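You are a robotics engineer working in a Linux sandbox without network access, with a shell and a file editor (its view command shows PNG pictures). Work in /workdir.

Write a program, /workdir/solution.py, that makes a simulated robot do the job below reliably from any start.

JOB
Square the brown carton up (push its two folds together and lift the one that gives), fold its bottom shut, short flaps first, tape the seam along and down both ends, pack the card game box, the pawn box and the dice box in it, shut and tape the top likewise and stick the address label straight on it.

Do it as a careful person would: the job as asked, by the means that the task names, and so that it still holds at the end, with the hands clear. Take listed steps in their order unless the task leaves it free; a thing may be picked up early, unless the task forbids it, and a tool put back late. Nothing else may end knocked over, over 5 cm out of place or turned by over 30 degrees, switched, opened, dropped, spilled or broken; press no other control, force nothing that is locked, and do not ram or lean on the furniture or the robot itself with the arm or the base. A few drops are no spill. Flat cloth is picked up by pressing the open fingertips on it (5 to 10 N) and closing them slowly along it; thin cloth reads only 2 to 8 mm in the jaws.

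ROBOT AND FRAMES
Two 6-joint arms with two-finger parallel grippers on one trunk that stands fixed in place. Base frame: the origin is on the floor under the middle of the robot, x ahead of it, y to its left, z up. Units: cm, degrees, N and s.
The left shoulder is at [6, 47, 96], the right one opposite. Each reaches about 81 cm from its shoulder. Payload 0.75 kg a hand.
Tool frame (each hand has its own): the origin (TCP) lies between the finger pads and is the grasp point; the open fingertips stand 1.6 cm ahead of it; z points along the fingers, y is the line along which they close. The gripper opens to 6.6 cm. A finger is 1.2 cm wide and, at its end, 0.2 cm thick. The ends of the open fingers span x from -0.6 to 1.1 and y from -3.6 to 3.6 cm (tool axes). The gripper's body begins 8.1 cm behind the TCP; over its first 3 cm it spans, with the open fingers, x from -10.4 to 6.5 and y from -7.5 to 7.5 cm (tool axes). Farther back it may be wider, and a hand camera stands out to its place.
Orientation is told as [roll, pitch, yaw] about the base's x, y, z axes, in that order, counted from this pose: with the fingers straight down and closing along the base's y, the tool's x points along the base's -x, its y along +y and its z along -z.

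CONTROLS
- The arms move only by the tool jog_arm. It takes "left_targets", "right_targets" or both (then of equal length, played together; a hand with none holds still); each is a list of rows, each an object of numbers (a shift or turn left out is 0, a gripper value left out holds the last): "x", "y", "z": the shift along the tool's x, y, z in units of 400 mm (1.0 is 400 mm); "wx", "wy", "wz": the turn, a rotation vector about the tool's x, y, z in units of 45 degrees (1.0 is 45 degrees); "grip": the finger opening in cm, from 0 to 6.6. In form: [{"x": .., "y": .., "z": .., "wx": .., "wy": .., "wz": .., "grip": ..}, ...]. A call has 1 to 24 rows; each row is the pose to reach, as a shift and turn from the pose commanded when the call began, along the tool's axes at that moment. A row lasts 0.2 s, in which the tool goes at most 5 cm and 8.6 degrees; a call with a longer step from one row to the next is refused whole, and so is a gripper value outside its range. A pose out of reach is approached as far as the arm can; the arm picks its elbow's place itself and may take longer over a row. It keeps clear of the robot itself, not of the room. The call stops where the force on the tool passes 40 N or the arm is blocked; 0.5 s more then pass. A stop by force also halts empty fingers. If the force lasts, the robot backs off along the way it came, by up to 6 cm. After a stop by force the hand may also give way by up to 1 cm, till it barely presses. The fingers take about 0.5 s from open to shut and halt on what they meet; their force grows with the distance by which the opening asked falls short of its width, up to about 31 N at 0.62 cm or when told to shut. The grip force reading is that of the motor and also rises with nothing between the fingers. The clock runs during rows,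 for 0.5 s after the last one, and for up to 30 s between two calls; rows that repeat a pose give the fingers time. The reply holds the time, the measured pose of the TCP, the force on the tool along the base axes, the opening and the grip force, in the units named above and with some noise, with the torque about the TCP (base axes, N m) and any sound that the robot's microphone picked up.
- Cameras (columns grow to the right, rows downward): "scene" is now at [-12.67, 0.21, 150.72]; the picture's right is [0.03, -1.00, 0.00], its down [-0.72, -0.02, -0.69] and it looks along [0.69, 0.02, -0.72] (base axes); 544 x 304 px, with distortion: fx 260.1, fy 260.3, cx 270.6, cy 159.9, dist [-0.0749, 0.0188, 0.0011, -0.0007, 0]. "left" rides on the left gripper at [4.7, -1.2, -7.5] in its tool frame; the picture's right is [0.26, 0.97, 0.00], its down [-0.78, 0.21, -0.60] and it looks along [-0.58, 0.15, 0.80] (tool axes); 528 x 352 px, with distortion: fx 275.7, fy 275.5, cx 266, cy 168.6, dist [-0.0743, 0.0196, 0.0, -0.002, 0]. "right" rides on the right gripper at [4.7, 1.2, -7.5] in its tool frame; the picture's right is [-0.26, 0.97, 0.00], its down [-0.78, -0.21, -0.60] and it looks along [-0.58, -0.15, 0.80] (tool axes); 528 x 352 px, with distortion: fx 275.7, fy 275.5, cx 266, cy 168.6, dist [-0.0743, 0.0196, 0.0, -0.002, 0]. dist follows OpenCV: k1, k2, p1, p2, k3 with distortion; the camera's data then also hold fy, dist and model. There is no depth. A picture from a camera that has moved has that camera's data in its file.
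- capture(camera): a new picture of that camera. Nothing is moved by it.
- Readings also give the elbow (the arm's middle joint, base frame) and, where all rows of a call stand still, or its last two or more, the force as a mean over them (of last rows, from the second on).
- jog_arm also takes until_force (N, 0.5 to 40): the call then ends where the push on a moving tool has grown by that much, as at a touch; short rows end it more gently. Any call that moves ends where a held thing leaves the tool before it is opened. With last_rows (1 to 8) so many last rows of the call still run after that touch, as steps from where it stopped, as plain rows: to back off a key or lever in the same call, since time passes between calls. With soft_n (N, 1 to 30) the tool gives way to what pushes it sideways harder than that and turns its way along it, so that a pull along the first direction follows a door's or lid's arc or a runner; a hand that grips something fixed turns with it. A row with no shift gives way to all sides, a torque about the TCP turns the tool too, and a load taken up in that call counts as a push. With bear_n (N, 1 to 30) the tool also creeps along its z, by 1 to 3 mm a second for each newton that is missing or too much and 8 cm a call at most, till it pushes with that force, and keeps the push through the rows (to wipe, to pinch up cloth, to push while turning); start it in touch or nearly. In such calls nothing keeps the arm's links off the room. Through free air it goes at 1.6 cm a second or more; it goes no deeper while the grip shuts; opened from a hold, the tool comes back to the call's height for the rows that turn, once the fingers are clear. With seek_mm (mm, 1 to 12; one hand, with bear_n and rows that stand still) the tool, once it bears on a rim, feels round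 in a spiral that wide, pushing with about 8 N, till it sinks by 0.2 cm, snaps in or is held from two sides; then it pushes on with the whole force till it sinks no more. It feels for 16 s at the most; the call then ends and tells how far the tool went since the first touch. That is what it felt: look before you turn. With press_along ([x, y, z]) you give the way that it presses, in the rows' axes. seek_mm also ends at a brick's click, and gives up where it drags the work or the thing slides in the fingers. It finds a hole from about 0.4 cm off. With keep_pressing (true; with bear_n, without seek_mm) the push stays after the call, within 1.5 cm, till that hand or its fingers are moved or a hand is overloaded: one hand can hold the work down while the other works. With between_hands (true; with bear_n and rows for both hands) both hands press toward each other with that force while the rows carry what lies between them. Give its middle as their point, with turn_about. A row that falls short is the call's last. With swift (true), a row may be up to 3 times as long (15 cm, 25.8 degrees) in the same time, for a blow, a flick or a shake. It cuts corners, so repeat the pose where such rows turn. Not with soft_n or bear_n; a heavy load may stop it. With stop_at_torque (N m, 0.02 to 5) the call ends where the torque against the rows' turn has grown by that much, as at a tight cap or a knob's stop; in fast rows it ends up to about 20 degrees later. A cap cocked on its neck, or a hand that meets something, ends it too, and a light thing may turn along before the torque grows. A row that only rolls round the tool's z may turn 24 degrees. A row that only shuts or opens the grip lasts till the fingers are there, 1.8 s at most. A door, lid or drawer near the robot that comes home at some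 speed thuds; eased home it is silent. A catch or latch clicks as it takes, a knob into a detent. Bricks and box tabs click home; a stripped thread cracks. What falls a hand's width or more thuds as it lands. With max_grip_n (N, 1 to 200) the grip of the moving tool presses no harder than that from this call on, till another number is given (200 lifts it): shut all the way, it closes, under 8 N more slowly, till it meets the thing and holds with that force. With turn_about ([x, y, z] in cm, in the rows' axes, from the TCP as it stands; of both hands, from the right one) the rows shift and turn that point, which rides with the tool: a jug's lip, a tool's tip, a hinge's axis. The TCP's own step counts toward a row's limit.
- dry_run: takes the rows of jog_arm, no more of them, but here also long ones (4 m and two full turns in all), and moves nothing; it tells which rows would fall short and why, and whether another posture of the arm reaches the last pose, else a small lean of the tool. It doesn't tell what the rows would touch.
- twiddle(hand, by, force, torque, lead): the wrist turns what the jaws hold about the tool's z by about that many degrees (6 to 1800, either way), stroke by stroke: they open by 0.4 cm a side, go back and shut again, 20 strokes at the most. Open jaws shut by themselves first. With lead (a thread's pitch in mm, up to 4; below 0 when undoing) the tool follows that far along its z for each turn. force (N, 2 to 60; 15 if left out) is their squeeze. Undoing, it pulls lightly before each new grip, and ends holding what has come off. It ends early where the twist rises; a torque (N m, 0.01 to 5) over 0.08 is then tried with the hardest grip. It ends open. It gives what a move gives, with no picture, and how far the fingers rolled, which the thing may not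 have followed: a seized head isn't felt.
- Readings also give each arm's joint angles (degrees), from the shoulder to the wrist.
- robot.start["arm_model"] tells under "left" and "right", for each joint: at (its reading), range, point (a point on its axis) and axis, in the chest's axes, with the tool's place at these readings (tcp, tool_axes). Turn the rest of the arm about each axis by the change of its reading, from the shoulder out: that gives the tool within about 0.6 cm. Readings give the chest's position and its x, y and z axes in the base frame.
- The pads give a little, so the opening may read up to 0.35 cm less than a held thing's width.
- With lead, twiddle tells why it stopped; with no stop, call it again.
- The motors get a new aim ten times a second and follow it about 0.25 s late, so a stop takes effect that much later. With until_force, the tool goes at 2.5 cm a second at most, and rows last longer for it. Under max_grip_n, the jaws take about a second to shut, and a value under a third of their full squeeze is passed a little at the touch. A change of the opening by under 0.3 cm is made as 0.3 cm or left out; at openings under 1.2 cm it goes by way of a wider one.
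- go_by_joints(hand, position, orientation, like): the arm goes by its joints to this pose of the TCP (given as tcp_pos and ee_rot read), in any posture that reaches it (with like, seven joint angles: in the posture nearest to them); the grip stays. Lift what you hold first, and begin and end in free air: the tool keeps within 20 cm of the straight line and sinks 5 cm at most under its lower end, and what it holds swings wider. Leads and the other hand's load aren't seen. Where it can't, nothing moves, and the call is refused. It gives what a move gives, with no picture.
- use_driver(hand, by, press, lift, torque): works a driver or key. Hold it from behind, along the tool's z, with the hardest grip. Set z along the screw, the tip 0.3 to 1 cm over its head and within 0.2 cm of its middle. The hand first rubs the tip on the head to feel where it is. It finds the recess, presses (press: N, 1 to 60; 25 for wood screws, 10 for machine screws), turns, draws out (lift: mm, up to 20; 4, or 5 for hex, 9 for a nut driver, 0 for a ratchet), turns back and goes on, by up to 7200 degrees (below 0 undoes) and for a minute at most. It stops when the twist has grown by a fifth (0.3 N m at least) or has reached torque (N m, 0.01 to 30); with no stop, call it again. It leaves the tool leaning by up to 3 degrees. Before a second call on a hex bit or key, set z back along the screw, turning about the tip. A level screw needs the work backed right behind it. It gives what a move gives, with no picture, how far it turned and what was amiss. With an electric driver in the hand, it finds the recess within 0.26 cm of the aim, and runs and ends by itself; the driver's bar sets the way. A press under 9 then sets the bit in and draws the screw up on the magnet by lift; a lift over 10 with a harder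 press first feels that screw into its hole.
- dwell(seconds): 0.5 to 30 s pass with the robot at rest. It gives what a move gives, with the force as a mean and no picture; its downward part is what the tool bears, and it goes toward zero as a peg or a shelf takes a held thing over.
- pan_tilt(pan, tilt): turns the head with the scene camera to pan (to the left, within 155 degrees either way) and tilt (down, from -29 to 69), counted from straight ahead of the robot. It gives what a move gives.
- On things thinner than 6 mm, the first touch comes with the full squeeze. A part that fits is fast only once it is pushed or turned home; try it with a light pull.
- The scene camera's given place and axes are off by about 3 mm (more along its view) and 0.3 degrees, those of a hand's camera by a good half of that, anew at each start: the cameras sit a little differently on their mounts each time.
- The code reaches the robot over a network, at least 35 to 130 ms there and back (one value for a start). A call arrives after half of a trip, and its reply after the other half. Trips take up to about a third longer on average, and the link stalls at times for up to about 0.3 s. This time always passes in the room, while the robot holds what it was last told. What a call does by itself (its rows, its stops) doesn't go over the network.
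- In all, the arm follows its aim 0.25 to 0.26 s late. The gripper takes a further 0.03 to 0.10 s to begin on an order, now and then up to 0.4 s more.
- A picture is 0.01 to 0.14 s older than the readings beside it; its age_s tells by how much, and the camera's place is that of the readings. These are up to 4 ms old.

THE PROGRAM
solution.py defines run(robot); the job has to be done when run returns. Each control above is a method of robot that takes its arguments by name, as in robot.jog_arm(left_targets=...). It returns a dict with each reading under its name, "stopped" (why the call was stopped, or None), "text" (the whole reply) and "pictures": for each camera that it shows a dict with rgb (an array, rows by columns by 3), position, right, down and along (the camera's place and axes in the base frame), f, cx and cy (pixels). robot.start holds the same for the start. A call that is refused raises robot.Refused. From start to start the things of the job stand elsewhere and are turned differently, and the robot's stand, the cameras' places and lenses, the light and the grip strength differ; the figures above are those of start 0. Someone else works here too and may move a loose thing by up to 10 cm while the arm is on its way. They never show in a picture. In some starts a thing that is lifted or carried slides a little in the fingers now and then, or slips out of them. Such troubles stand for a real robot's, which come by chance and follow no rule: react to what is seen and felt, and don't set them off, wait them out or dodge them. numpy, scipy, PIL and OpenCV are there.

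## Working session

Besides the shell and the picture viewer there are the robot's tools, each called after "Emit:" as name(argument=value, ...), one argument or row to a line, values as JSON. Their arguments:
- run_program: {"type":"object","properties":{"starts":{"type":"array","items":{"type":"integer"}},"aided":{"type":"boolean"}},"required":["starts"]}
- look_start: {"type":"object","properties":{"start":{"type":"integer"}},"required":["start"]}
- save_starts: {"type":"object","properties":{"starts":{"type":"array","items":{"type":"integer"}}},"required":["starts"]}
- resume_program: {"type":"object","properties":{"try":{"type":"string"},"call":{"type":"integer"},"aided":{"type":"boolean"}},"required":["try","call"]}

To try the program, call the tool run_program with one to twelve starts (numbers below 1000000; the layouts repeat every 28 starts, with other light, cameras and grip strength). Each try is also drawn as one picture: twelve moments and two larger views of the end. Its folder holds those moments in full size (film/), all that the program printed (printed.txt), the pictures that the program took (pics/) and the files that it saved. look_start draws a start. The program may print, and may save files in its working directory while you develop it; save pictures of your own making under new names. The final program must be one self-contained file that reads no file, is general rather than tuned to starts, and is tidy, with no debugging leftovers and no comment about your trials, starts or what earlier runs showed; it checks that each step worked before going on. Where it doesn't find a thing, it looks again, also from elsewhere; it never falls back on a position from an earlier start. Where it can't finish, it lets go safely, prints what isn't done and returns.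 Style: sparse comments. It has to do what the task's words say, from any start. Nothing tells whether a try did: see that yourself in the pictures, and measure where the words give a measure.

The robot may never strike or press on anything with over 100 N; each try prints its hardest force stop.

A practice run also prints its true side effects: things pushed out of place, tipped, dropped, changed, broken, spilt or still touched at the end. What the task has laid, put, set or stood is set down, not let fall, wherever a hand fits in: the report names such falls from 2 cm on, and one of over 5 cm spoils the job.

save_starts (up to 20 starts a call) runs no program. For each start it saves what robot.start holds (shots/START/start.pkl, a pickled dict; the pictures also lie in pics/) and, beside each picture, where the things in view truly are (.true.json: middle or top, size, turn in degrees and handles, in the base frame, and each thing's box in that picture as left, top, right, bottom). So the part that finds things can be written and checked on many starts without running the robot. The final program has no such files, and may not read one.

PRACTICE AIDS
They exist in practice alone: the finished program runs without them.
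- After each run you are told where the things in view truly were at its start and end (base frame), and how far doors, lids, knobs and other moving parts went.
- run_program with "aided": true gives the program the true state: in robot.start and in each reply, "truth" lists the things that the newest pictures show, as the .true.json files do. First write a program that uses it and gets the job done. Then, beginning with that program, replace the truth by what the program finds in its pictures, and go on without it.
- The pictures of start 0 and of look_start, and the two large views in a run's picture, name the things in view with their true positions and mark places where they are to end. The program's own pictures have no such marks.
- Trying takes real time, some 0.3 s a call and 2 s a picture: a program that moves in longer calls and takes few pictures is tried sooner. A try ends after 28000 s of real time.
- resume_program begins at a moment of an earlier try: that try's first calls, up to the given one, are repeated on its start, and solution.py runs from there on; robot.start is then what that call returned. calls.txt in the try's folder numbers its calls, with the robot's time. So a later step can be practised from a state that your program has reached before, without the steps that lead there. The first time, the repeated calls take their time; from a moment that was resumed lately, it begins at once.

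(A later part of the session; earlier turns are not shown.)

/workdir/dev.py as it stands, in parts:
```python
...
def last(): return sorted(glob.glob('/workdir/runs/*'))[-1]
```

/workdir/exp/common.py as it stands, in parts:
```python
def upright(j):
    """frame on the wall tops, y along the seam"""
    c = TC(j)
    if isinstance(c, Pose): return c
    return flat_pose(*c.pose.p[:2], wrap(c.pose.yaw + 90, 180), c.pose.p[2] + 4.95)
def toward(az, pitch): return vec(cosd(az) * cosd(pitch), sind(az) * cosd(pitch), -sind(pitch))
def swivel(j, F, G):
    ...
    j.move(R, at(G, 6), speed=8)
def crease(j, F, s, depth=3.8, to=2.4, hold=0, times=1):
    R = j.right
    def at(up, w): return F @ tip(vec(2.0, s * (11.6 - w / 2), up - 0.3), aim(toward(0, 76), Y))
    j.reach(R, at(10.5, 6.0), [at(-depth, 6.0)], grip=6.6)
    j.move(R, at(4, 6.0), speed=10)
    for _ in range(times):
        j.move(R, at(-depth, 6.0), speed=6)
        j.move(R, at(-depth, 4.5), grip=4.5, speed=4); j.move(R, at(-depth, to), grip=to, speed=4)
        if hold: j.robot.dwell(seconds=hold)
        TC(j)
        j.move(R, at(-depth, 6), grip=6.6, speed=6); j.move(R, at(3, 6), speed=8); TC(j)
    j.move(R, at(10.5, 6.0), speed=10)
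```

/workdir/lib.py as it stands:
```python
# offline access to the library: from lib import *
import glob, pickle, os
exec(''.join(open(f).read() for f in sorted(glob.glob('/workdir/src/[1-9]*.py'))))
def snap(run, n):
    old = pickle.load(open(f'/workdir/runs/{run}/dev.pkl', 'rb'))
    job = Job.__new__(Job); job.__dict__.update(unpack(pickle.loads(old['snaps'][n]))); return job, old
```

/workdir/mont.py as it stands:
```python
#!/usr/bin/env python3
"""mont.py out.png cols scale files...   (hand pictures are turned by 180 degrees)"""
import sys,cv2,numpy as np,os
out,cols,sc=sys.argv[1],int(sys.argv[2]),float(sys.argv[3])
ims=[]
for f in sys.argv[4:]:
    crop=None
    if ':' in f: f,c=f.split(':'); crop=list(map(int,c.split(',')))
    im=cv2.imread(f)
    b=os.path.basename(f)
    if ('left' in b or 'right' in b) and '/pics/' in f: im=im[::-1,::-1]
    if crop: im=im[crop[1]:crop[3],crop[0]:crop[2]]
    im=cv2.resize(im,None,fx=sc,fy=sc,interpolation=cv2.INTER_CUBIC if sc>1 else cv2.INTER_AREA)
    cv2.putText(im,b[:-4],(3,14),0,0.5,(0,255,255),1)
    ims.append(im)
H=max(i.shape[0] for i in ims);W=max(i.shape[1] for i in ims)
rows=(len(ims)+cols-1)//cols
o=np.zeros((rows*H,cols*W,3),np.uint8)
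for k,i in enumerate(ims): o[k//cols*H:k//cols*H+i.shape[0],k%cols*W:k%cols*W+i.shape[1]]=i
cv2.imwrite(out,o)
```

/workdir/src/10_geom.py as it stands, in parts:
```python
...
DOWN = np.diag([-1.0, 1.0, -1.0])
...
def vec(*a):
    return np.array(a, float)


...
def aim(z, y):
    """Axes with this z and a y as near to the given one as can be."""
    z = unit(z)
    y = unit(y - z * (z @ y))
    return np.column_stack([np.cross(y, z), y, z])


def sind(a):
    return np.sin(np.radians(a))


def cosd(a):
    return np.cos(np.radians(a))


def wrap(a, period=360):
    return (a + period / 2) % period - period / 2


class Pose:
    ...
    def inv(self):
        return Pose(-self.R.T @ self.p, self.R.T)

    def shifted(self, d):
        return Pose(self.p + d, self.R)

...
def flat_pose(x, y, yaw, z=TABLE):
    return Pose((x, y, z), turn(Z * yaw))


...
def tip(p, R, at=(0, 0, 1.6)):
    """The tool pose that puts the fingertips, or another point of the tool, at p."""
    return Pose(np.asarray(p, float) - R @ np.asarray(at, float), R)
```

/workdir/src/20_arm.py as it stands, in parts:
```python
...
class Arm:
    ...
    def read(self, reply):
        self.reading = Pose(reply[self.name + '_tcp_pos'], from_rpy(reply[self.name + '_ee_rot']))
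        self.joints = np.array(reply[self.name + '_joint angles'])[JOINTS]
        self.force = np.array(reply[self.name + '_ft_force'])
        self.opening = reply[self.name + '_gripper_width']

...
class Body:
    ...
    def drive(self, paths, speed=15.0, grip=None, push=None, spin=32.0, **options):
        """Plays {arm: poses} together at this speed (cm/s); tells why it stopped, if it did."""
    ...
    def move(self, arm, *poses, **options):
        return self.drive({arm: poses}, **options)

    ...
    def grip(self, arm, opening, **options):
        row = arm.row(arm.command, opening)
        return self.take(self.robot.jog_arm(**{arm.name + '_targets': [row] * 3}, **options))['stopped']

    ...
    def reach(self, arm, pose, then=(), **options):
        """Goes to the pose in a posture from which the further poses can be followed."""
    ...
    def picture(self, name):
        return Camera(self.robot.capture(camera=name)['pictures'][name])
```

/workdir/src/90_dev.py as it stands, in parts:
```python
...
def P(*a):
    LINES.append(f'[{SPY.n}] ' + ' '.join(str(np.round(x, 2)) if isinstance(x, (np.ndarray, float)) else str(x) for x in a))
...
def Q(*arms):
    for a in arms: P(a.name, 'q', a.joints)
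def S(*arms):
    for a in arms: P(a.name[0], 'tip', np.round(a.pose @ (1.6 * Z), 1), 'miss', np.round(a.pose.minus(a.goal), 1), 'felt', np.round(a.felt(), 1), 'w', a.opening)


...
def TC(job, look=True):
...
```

```bash
cd /workdir && python3 - <<'EOF'
s=open('/workdir/exp/common.py').read()
i=s.index('def crease')
s=s[:i]+'''def crease(j, F, s, depth=3.8, to=2.0, hold=10):
    R = j.right
    def at(up): return F @ tip(vec(2.0, s * 9.3, up - 0.3), aim(toward(0, 76), Y))
    j.reach(R, at(10.5), [at(-depth)], grip=6.6)
    j.move(R, at(5), speed=10); j.move(R, at(-depth), speed=6); S(R); TC(j)
    j.grip(R, to); j.robot.dwell(seconds=hold); S(R); TC(j)
    j.grip(R, 6.6); j.move(R, at(10.5), speed=10); TC(j)
def longs(j, F):
    L, R = j.left, j.right
    w = 2.8
    def at(arm, a, off=0.0, up=0, r=6.0, roll=0, w=w):
        s = arm.side
        z = toward(-50, 45) if s > 0 else toward(90, 48)
        Rt = aim(z, Y)
        if roll: Rt = Pose(R=Rt).toward(Pose(R=aim(z, np.cross(Z, z))), roll).R
        p = vec(-4 if s > 0 else 0, s * (8.2 - r * sind(a) + (0.2 + off) * cosd(a)), r * cosd(a) + (0.2 + off) * sind(a) + up)
        return F @ tip(p, Rt, (0.5 if s > 0 else 0, s * w / 2, 1.6))
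    def both(*angles, **k): return {a: [at(a, x, **k) for x in angles] for a in (L, R)}
    for a in (R, L): j.reach(a, at(a, 0, 2, up=5), [at(a, x) for x in (0, 30, 60, 90)], grip=w)
    j.drive(both(0, off=1), speed=8); S(L, R); TC(j)
    for a in (20, 35, 50, 70, 90, 96):
        if j.drive(both(a), speed=4): break
        S(L, R); k = TC(j)
'''
open('/workdir/exp/common.py','w').write(s)
EOF
cat > exp/b.py <<'EOF'
def experiment(j):
    L, R = j.left, j.right
    F = j.planned = upright(j)
    j.drive({a: [a.goal.shifted(vec(0, 4 * a.side, 5))] for a in (L, R)})
    j.move(L, L.goal.shifted(vec(-5, 15, 0)))
    crease(j, F, -1); crease(j, upright(j), 1)
    F = upright(j)
    G = j.planned = flat_pose(42, -14, 90, F.p[2])
    swivel(j, F, G)
    F = upright(j); longs(j, flat_pose(*F.p[:2], wrap(F.yaw - 90, 180), F.p[2]))
EOF
./mk exp/b.py 032_start0 85
```

```text
ok time 84
left [  38.   -2.   42.  -22.   35. -140.] [67. 40. 92. 27. 77. 66.]
right [   9.    1.   31. -145.  -93.   -3.] [ 51.  39. 102.  48.  99. 119.]
```

Emit:
resume_program(
  try="032_start0",
  call=85,
  aided=true,
)

```text
start 0: the program ran to its end; ended at 207 s after 52 calls; force stops 0; side effects: swap carton back bottom is still touched; swap carton front bottom is still touched; picture: runs/037_start0/film.png
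truly, at the start (base frame, cm): card game box middle [38.0, 9.3, 77.0], turned -94.0 degrees; brown carton inside top [42.0, -8.8, 84.2], turned -97.0 degrees; pawn box middle [53.7, 5.5, 77.4], turned -16.0 degrees; dice box middle [33.9, 17.3, 76.9], turned -115.0 degrees; address label middle [60.5, 16.8, 83.4], turned -97.0 degrees; brown carton front bottom flap middle [37.4, -8.3, 76.1], turned to 0.0 degrees (shut 90.0, open 0.0); brown carton left bottom flap middle [38.1, -5.3, 76.7], turned to 0.0 degrees (shut 90.0, open 0.0); brown carton back bottom flap middle [35.6, -24.2, 77.0], turned to 0.0 degrees (shut 90.0, open 0.0); brown carton left wall middle [46.8, -6.3, 76.7], turned to 2.0 degrees (shut 90.0, open 0.0); brown carton back wall middle [44.6, -25.2, 77.0], turned to 178.0 degrees (shut 90.0, open 0.0); packing board middle [47.5, -17.5, 75.4], turned -97.0 degrees; label feeder middle [63.1, 16.5, 79.6], turned -97.0 degrees; brown carton left top flap middle [55.5, -7.3, 76.7], turned to 0.0 degrees (shut 90.0, open 0.0); brown carton front top flap middle [55.5, -10.4, 76.1], turned to 0.0 degrees (shut 90.0, open 0.0); brown carton back top flap middle [53.7, -26.2, 77.0], turned to 0.0 degrees (shut 90.0, open 0.0)
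truly, at the end (base frame, cm): brown carton middle [42.7, -6.0, 89.0], turned -177.0 degrees; card game box middle [38.0, 9.3, 77.0], turned -94.0 degrees; brown carton inside top [43.1, -14.1, 93.5], turned -177.0 degrees; pawn box middle [54.8, 5.1, 77.4], turned -13.0 degrees; dice box middle [33.9, 17.3, 76.9], turned -115.0 degrees; address label middle [60.5, 16.8, 83.4], turned -97.0 degrees; brown carton back bottom flap middle [42.7, -18.3, 94.1], turned to 90.4 degrees (shut 90.0, open 0.0); brown carton right bottom flap middle [35.7, -14.7, 93.3], turned to 96.3 degrees (shut 90.0, open 0.0); brown carton front bottom flap middle [42.9, -10.0, 94.1], turned to 90.4 degrees (shut 90.0, open 0.0); brown carton left bottom flap middle [49.9, -13.6, 93.3], turned to 96.2 degrees (shut 90.0, open 0.0); brown carton back wall middle [42.9, -22.3, 89.0], turned to 92.4 degrees (shut 90.0, open 0.0); brown carton right wall middle [31.6, -14.8, 89.0], turned to 87.6 degrees (shut 90.0, open 0.0); brown carton left wall middle [54.0, -13.5, 89.0], turned to 87.6 degrees (shut 90.0, open 0.0); brown carton back top flap middle [43.0, -22.4, 79.9], turned to -1.2 degrees (shut 90.0, open 0.0); brown carton right top flap middle [31.7, -14.8, 80.3], turned to 0.0 degrees (shut 90.0, open 0.0); brown carton front top flap middle [42.7, -6.1, 79.9], turned to 2.4 degrees (shut 90.0, open 0.0)
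truly, parts that move: brown carton front bottom flap turns from 90 (shut) to 0 (open) degrees: 0 at the start, -1.4 to 90.4 on the way, 90.4 at the end; brown carton left bottom flap turns from 90 (shut) to 0 (open) degrees: 0 at the start, 0 to 155.5 on the way, 96.2 at the end; brown carton back bottom flap turns from 90 (shut) to 0 (open) degrees: 0 at the start, -2.4 to 90.4 on the way, 90.4 at the end; brown carton left wall turns from 90 (shut) to 0 (open) degrees: 2 at the start, 2 to 87.6 on the way, 87.6 at the end; brown carton back wall turns from 90 (shut) to 0 (open) degrees: 178 at the start, 92.4 to 178 on the way, 92.4 at the end; brown carton left top flap turns from 90 (shut) to 0 (open) degrees: 0 at the start, 0 to 0 on the way, -0 at the end; brown carton front top flap turns from 90 (shut) to 0 (open) degrees: 0 at the start, -0.4 to 2.4 on the way, 2.4 at the end; brown carton back top flap turns from 90 (shut) to 0 (open) degrees: 0 at the start, -1.2 to 1.6 on the way, -1.2 at the end
```

```bash
cd /workdir && ./lg | cut -c1-110
```

```text
runs/037_start0
[86]   C [ 44.3 -14.6  89. ] yaw -75.5 z [ 0.  0. -1.] th 87.6 bottom l=62 r=66 f=-1 b=-2 top l=-0 r=0 b=2
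[92] r tip [ 48.7 -23.1  90.2] miss [ 0.1 -0.2 -0.4  0.2 -0.   0.3] felt [ 2.3  1.3 -5.2] w 6.59
[93]   C [ 44.3 -14.5  89. ] yaw -75.6 z [ 0.  0. -1.] th 87.4 bottom l=128 r=66 f=-1 b=-2 top l=-0 b=1
[95] r tip [ 48.7 -23.2  90.1] miss [-0.1 -0.2 -0.4  0.2 -0.1  0.2] felt [ 1.9  1.4 -4.4] w 2.09
[96]   C [ 43.5 -13.9  89. ] yaw -73.0 z [ 0.  0. -1.] th 87.1 bottom l=156 r=66 f=-1 b=-1 top l=-0 b=1
[99]   C [ 43.6 -14.4  89. ] yaw -73.6 z [ 0.  0. -1.] th 87.4 bottom l=114 r=66 f=-1 b=-1 top l=-0 b=1
[100]   C [ 43.6 -14.4  89. ] yaw -73.6 z [ 0.  0. -1.] th 87.4 bottom l=114 r=66 f=-1 b=-1 top l=-0 b=1
[103] r tip [42.8 -4.9 90.2] miss [-0.1 -0.4  0.4 -0.2  0.   0.3] felt [ 1.3  1.  -4.7] w 6.57
[104]   C [ 43.6 -14.4  89. ] yaw -73.8 z [ 0. -0. -1.] th 87.6 bottom l=96 r=128 f=-1 b=-1 top r=0 b=1
[106] r tip [42.7 -4.7 90.1] miss [ 0.2 -0.3 -0.  -0.2  0.2  0.2] felt [ 0.1 -0.6 -2.7] w 2.02
[107]   C [ 43.9 -15.1  89. ] yaw -73.1 z [-0. -0. -1.] th 87.6 bottom l=96 r=157 f=-1 b=-1 top r=0 f=0 b=1
[110]   C [ 43.6 -13.7  89. ] yaw -74.3 z [ 0.  0. -1.] th 87.6 bottom l=96 r=97 f=-1 b=-1 top l=-0 r=0 b=1
[111]   C [ 43.6 -13.7  89. ] yaw -74.3 z [ 0.  0. -1.] th 87.6 bottom l=96 r=97 f=-1 b=-1 top l=-0 r=0 b=1
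[114] r tip [ 35.6 -16.   99.2] miss [ 0.1  0.3 -0.2 -0.1 -0.1 -0.3] felt [-1.3 -1.3  6.4] w 0.25
[115] r tip [ 42.  -22.2 100.7] miss [ 0.1  0.3 -0.   0.   0.  -0.3] felt [-0.5 -0.5  2.3] w 0.24
[116]   C [ 42.  -14.3  90.2] yaw -0.2 z [-0.   -0.05 -1.  ] th 87.6 bottom l=96 r=96 f=-1 b=-2 top l=-0 r=0 b
[120]   C [ 42.  -14.1  89. ] yaw -0.4 z [-0.  0. -1.] th 87.6 bottom l=96 r=96 f=-1 b=0 top l=-0 r=0 b=1
[124] l tip [ 37.9  -5.8 100.9] miss [ 0.1  0.1  0.3 -0.1 -0.  -0. ] felt [ 4.2 -6.3 -5.5] w 2.79
[124] r tip [ 42.  -22.6 100.8] miss [ 0.2  0.1 -0.2  0.  -0.2 -0.2] felt [-0.4  0.8 -1.8] w 2.84
[125]   C [ 42.  -14.1  89. ] yaw -0.4 z [-0.  0. -1.] th 87.6 bottom l=96 r=96 f=-1 b=0 top r=0 f=1 b=1
[126] l tip [ 38.6  -8.1 100.5] miss [ 0.6 -0.1  0.8  0.6  0.7 -0.1] felt [-0.1 -2.  -0.5] w 2.83
[126] r tip [ 42.9 -20.5 100.5] miss [-0.3 -0.  -1.5  0.9 -1.1 -0.1] felt [ 1.2  5.9 -4.4] w 2.88
[127]   C [ 42.7 -14.2  89. ] yaw 0.7 z [-0.  0. -1.] th 87.6 bottom l=96 r=96 f=11 b=11 top l=-0 r=0 f=0 b=1
[128] l tip [ 38.9  -9.5 100.2] miss [ 0.4 -0.3  0.9  0.9  0.7  0.2] felt [ 0.2 -3.2 -1.1] w 2.83
[128] r tip [ 43.2 -19.4 100. ] miss [-0.4 -0.3 -2.   1.2 -1.5  0.1] felt [ 1.4  7.7 -5.5] w 2.9
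[129]   C [ 43.3 -14.2  89. ] yaw 3.1 z [ 0.  0. -1.] th 87.6 bottom l=96 r=96 f=24 b=24 top l=-0 r=0 f=0 b=1
[130] l tip [ 39.1 -10.9  99.6] miss [-0.  -0.4  0.9  1.1  0.6  0.6] felt [ 2.2 -7.  -2.3] w 2.95
[130] r tip [ 43.3 -18.2  99.2] miss [-0.4 -0.7 -2.   1.3 -1.4  0.3] felt [ 0.2  6.4 -3.6] w 2.9
[131]   C [ 43.4 -14.4  89. ] yaw 3.4 z [-0.  0. -1.] th 87.6 bottom l=96 r=96 f=39 b=42 top l=-0 r=0 f=-0 b=1
[132] l tip [ 39.1 -12.1  98.1] miss [-0.8 -0.7  1.2  1.1  0.5  1. ] felt [ 0.7 -4.4 -4.1] w 2.93
[132] r tip [ 43.2 -16.9  97.5] miss [ 0.1 -0.9 -2.   1.2 -1.2  0.4] felt [-1.5  4.2 -3.3] w 2.83
[133]   C [ 43.3 -14.3  89. ] yaw 3.3 z [-0.  0. -1.] th 87.6 bottom l=96 r=96 f=60 b=65 top r=0 f=0 b=1
[134] l tip [ 39.1 -12.6  95.8] miss [-0.4 -1.   0.7  1.   0.4  0.7] felt [ 0.7 -4.3 -6.3] w 2.76
[134] r tip [ 43.  -16.1  95.6] miss [ 0.2 -0.8 -1.6  0.9 -0.9  0.4] felt [-1.3  2.8 -2.5] w 2.81
[135]   C [ 43.2 -14.   89. ] yaw 3.2 z [ 0. -0. -1.] th 87.6 bottom l=96 r=96 f=87 b=88 top r=0 f=2 b=-1
[136] l tip [ 39.  -12.6  95.5] miss [-0.5 -1.   0.8  1.   0.4  1. ] felt [ 3.6 -9.4 -9.9] w 2.77
[136] r tip [ 42.9 -16.   95.3] miss [ 0.5 -1.  -1.5  0.9 -0.8  0.8] felt [-0.2  3.8 -4.8] w 2.79
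[137]   C [ 43.2 -14.   89. ] yaw 3.3 z [ 0.  0. -1.] th 87.6 bottom l=96 r=96 f=90 b=90 top r=0 f=2 b=-1
[137] real time 160.42
```

```bash
cd /workdir && python3 - <<'EOF'
from lib import *
import json
for f in sorted(glob.glob('runs/00[3-7]*/pics/*right*.png')): print(f, end=' ')
j,old=snap('037_start0',137)
for e in old['log']:
    for k,t in e['truth'].items():
        if 'gun' in k or 'tape' in k or 'roll' in k: last=(e['n'],t)
print(last)
EOF
ls tmp | head -50
```

```text
runs/003_start0/pics/000_right.png runs/003_start0/pics/003_right.png runs/003_start0/pics/005_right.png runs/003_start0/pics/008_right.png runs/003_start0/pics/010_right.png runs/003_start0/pics/012_right.png runs/004_start0/pics/000_right.png runs/004_start0/pics/003_right.png runs/004_start0/pics/006_right.png runs/004_start0/pics/008_right.png runs/004_start0/pics/010_right.png runs/004_start0/pics/013_right.png runs/004_start0/pics/015_right.png runs/004_start0/pics/017_right.png runs/004_start0/pics/021_right.png runs/004_start0/pics/023_right.png runs/005_start0/pics/000_right.png runs/005_start0/pics/004_right.png runs/005_start0/pics/006_right.png runs/005_start0/pics/008_right.png runs/005_start0/pics/011_right.png runs/005_start0/pics/013_right.png runs/005_start0/pics/016_right.png runs/005_start0/pics/018_right.png runs/005_start0/pics/020_right.png runs/005_start0/pics/023_right.png runs/005_start0/pics/025_right.png runs/005_start0/pics/028_right.png runs/005_start0/pics/030_right.png runs/005_start4/pics/000_right.png runs/005_start4/pics/004_right.png runs/005_start4/pics/006_right.png runs/005_start4/pics/008_right.png runs/005_start4/pics/011_right.png runs/005_start4/pics/013_right.png runs/005_start4/pics/016_right.png runs/005_start4/pics/018_right.png runs/005_start4/pics/020_right.png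 runs/005_start4/pics/023_right.png runs/005_start4/pics/025_right.png runs/005_start4/pics/028_right.png runs/005_start4/pics/030_right.png runs/006_start0/pics/000_right.png runs/006_start0/pics/008_right.png runs/006_start0/pics/013_right.png runs/007_start0/pics/000_right.png runs/007_start0/pics/008_right.png runs/007_start0/pics/012_right.png runs/007_start0/pics/016_right.png runs/007_start0/pics/041_right.png (60, {'name': 'blue tape gun', 'centre': [43.3, -48.8, 78.8], 'size': [30.7, 12.5, 5.8], 'yaw': 3.0, 'tilt': 0, 'foot_top_z': [75.9, 81.7], 'handles': [[34.1, -51.1, 78.8]]})
cal0.pkl
cal4.pkl
dry
fr.py
guncams.pkl
l0.png
l1.png
l2.png
l3.png
m.png
r0.png
r1.png
r2.png
r3.png
s0.png
s1.png
s2.png
s3.png
```

```bash
cd /workdir && python3 mont.py tmp/m.png 3 0.9 runs/005_start0/pics/0{04,06,08,11,13,16}_right.png
```

```text
(no output)
```

View /workdir/tmp/m.png

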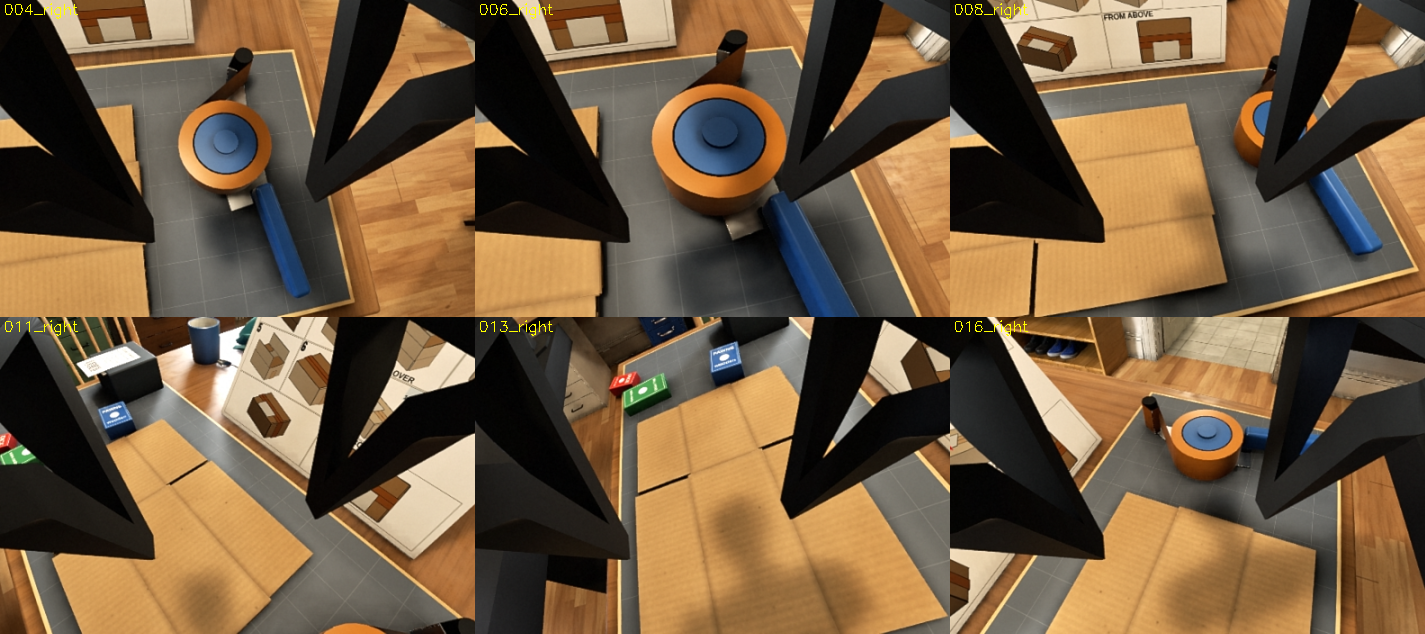

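```bash
cd /workdir && cat >> exp/common.py <<'EOF'
def across(j):
    F = upright(j); return flat_pose(*F.p[:2], wrap(F.yaw - 90, 180), F.p[2])
def straddle(F, up=0.0, x=-6.0):
    z = toward(-45, 45)
    return F @ tip(vec(x, 0, 0.2 + up), aim(z, np.cross(Z, z)), (0.55, 0, 1.6))
GRIP = Pose((-19.0, 3.35, 0.9), DOWN)
def gun_at(F, x, z, e): return F @ Pose((x, 0, z), np.column_stack([vec(cosd(e), 0, -sind(e)), vec(sind(e), 0, cosd(e)), -Y]))
def GT():
    t = SPY.fresh.get('blue tape gun'); P('  gun', t and {k: v for k, v in t.items() if k in ('centre', 'yaw', 'tilt', 'handles')}, [k for k in SPY.fresh if 'tape' in k])
EOF
cat > exp/b.py <<'EOF'
def experiment(j):
    L, R = j.left, j.right
    F = j.planned = across(j)
    j.move(L, straddle(F), grip=6.6, speed=5, push={L: -12 * Z}); S(L); P(L.force); TC(j)
    j.move(R, R.goal.shifted(vec(0, -3, 4)), speed=6); S(L); TC(j)
    G = j.gun = flat_pose(57.7 + .39, -53.05 + .15, 3.4, 78.8)
    j.move(R, R.goal.shifted(vec(0, -18, 4)))
    way = [gun_at(F, 16, -4, 97) @ GRIP, gun_at(F, 12, -5.5, 97) @ GRIP]
    j.reach(R, (G @ GRIP).shifted(8 * Z), [G @ GRIP], grip=5.5); j.picture('right')
    j.move(R, G @ GRIP, speed=6); j.grip(R, 0); S(R)
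    R.load = (0.3, GRIP.inv() @ vec(-12, 4.5, 0))
    j.move(R, (G @ GRIP).shifted(6 * Z), speed=5); S(R); P(R.force, SPY.last['right_torque']); j.picture('right'); j.picture('scene'); GT()
    up = Pose((50, -40, 104), gun_at(F, 0, 0, 80).R @ GRIP.R)
    j.move(R, (G @ GRIP).shifted(18 * Z), up, speed=12); S(R); Q(R); P(R.force, SPY.last['right_torque']); j.picture('scene'); GT()
    P('want', R.pose @ GRIP.inv() @ vec(-14.15, 5.1, 0), R.pose @ GRIP.inv() @ vec(-23.4, 3.35, 0))
    j.picture('left')
EOF
./mk exp/b.py 037_start0 137
```

```text
ok time 23
left [ 68.  41.  56. -28.  38.  37.] [ 71.  44.  59. -23.  44.  60.]
right [-17.  -4.  79.  -0.  40. -19.] [ 25.  30. 124.  82. 112.  47.]
```

Emit:
resume_program(
  try="037_start0",
  call=137,
  aided=true,
)

```text
start 0: the program ran to its end; ended at 225 s after 16 calls; force stops 0; side effects: swap carton back bottom is still touched; swap carton front bottom is still touched; swap gun is still touched; picture: runs/038_start0/film.png
truly, at the start (base frame, cm): card game box middle [38.0, 9.3, 77.0], turned -94.0 degrees; brown carton inside top [42.0, -8.8, 84.2], turned -97.0 degrees; pawn box middle [53.7, 5.5, 77.4], turned -16.0 degrees; dice box middle [33.9, 17.3, 76.9], turned -115.0 degrees; address label middle [60.5, 16.8, 83.4], turned -97.0 degrees; brown carton front bottom flap middle [37.4, -8.3, 76.1], turned to 0.0 degrees (shut 90.0, open 0.0); brown carton left bottom flap middle [38.1, -5.3, 76.7], turned to 0.0 degrees (shut 90.0, open 0.0); brown carton back bottom flap middle [35.6, -24.2, 77.0], turned to 0.0 degrees (shut 90.0, open 0.0); brown carton left wall middle [46.8, -6.3, 76.7], turned to 2.0 degrees (shut 90.0, open 0.0); brown carton back wall middle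 [44.6, -25.2, 77.0], turned to 178.0 degrees (shut 90.0, open 0.0); packing board middle [47.5, -17.5, 75.4], turned -97.0 degrees; label feeder middle [63.1, 16.5, 79.6], turned -97.0 degrees; brown carton left top flap middle [55.5, -7.3, 76.7], turned to 0.0 degrees (shut 90.0, open 0.0); brown carton front top flap middle [55.5, -10.4, 76.1], turned to 0.0 degrees (shut 90.0, open 0.0); brown carton back top flap middle [53.7, -26.2, 77.0], turned to 0.0 degrees (shut 90.0, open 0.0)
truly, at the end (base frame, cm): brown carton middle [42.6, -6.1, 89.0], turned -177.0 degrees; card game box middle [38.0, 9.3, 77.0], turned -94.0 degrees; brown carton inside top [43.0, -14.3, 93.5], turned -177.0 degrees; dice box middle [33.9, 17.3, 76.9], turned -115.0 degrees; address label middle [60.5, 16.8, 83.4], turned -97.0 degrees; brown carton right bottom flap middle [35.5, -14.8, 93.3], turned to 96.3 degrees (shut 90.0, open 0.0); brown carton back bottom flap middle [42.5, -18.4, 94.1], turned to 90.4 degrees (shut 90.0, open 0.0); brown carton front bottom flap middle [42.8, -10.2, 94.1], turned to 90.4 degrees (shut 90.0, open 0.0); brown carton right wall middle [31.5, -14.8, 89.0], turned to 87.6 degrees (shut 90.0, open 0.0); blue tape gun middle [51.8, -36.1, 99.4], turned 80.0 degrees; brown carton back wall middle [42.7, -22.5, 89.0], turned to 92.4 degrees (shut 90.0, open 0.0); brown carton right top flap middle [31.5, -14.8, 80.3], turned to 0.0 degrees (shut 90.0, open 0.0); brown carton front top flap middle [42.6, -6.2, 79.9], turned to 1.3 degrees (shut 90.0, open 0.0); brown carton back top flap middle [42.7, -22.4, 79.9], turned to 1.0 degrees (shut 90.0, open 0.0); packing board middle [47.5, -17.5, 75.4], turned -97.0 degrees; carton leaflet middle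 [77.8, -28.3, 88.3], turned -97.0 degrees
truly, parts that move: brown carton front bottom flap turns from 90 (shut) to 0 (open) degrees: 0 at the start, -1.4 to 90.4 on the way, 90.4 at the end; brown carton left bottom flap turns from 90 (shut) to 0 (open) degrees: 0 at the start, 0 to 155.5 on the way, 96.2 at the end; brown carton back bottom flap turns from 90 (shut) to 0 (open) degrees: 0 at the start, -2.4 to 90.5 on the way, 90.4 at the end; brown carton left wall turns from 90 (shut) to 0 (open) degrees: 2 at the start, 2 to 87.6 on the way, 87.6 at the end; brown carton back wall turns from 90 (shut) to 0 (open) degrees: 178 at the start, 92.4 to 178 on the way, 92.4 at the end; brown carton left top flap turns from 90 (shut) to 0 (open) degrees: 0 at the start, 0 to 0 on the way, -0 at the end; brown carton front top flap turns from 90 (shut) to 0 (open) degrees: 0 at the start, 0 to 2.9 on the way, 1.3 at the end; brown carton back top flap turns from 90 (shut) to 0 (open) degrees: 0 at the start, -1.2 to 1.6 on the way, 1 at the end
```

```bash
cd /workdir && ./lg | cut -c1-170; ./see 3 0.9 6
```

```text
runs/038_start0
[138]   C [ 43.2 -14.   89. ] yaw 3.3 z [ 0.  0. -1.] th 87.6 bottom l=96 r=96 f=90 b=90 top r=0 f=2 b=-1
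[139] l tip [ 37.3 -14.5  94.8] miss [ 0.5  0.4  0.2 -0.2  0.1  0.3] felt [  4.9  -8.8 -13.5] w 6.59
[139] [-6.6 14.7 18.7]
[140]   C [ 43.  -13.9  89. ] yaw 2.6 z [-0. -0. -1.] th 87.6 bottom l=96 r=96 f=90 b=90 top l=-0 r=0 f=3 b=-0
[141] l tip [ 37.2 -14.7  94.8] miss [ 0.2  0.3  0.2 -0.3 -0.1  0.3] felt [  5.4  -9.5 -15.5] w 6.59
[142]   C [ 43.  -14.1  89. ] yaw 2.6 z [-0. -0. -1.] th 87.6 bottom l=96 r=96 f=90 b=90 top l=-0 r=0 f=2 b=1
[147] r tip [ 38.7 -50.6  77.9] miss [-0.1  0.2 -0.1 -0.2  0.1 -0.2] felt [-1.6 -0.   7.6] w 2.17
[148] r tip [ 39.  -50.7  83.9] miss [-0.3  0.5 -0.1  0.1 -0.  -0.2] felt [ 1.3 -0.  -1.9] w 2.18
[148] [ 0.7  0.  -8.1] [-0.13, 0.18, 0.0]
[150]   gun {'centre': [43.4, -48.8, 83.1], 'yaw': 3.0, 'tilt': 18, 'handles': [[34.6, -51.0, 86.0]]} ['blue tape gun']
[151] r tip [ 49.9 -38.3 103.5] miss [-0.4  1.2  0.3 -0.   0.1 -0.5] felt [ 0.4 -0.4  1.4] w 2.17
[151] right q [-15.8  31.9  87.3  79.8 108.1  48.4]
[151] [ 2.3 -0.7 -4. ] [-0.23, 0.11, 0.13]
[152]   gun {'centre': [51.8, -36.1, 99.4], 'yaw': 80.0, 'tilt': 121, 'handles': [[49.2, -41.2, 107.0]]} ['blue tape gun']
[152] want [ 52.4  -38.85  99.01] [ 49.27 -39.   107.89]
[153] real time 48.03
```

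View /workdir/tmp/m.png

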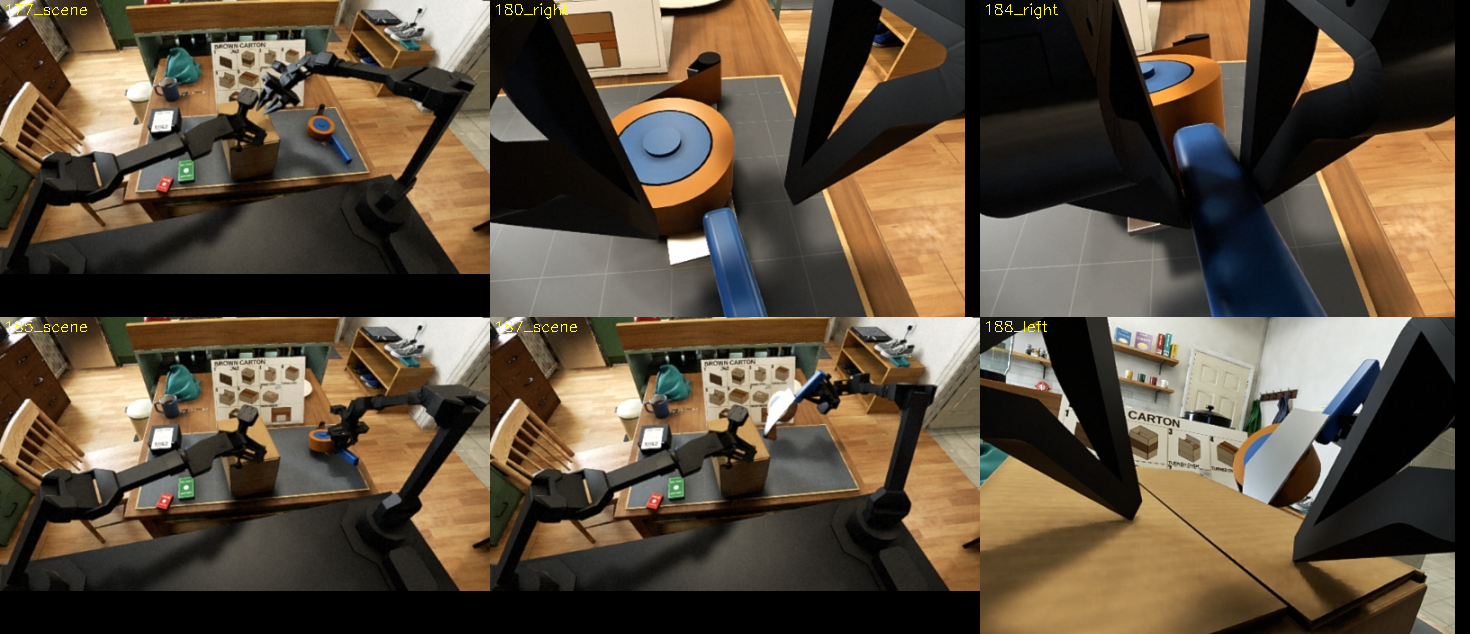

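```bash
cd /workdir && ls && ls exp src runs | head -120
```

```text
__pycache__
dev.py
dry.py
exp
lg
lib.py
mk
mont.py
old
pics
runs
see
shape.py
shots
solution.py
src
start0
t_cal.py
t_fit.py
t_fit2.py
t_grid.py
t_gun.py
tmp
exp:
a.py
b.py
common.py
id.py
stand.py

runs:
002_start1
003_start0
004_start0
005_start0
005_start4
006_start0
007_start0
008_start0
009_start0
010_start0
011_start0
012_start0
013_start0
014_start0
015_start0
016_start0
017_start0
018_start0
019_start0
020_start0
021_start0
022_start0
023_start0
024_start0
025_start0
026_start0
027_start0
028_start0
029_start0
030_start0
031_start0
032_start0
033_start0
034_start0
035_start0
036_start0
037_start0
038_start0

src:
10_geom.py
20_arm.py
30_board.py
40_carton.py
50_job.py
90_dev.py
```

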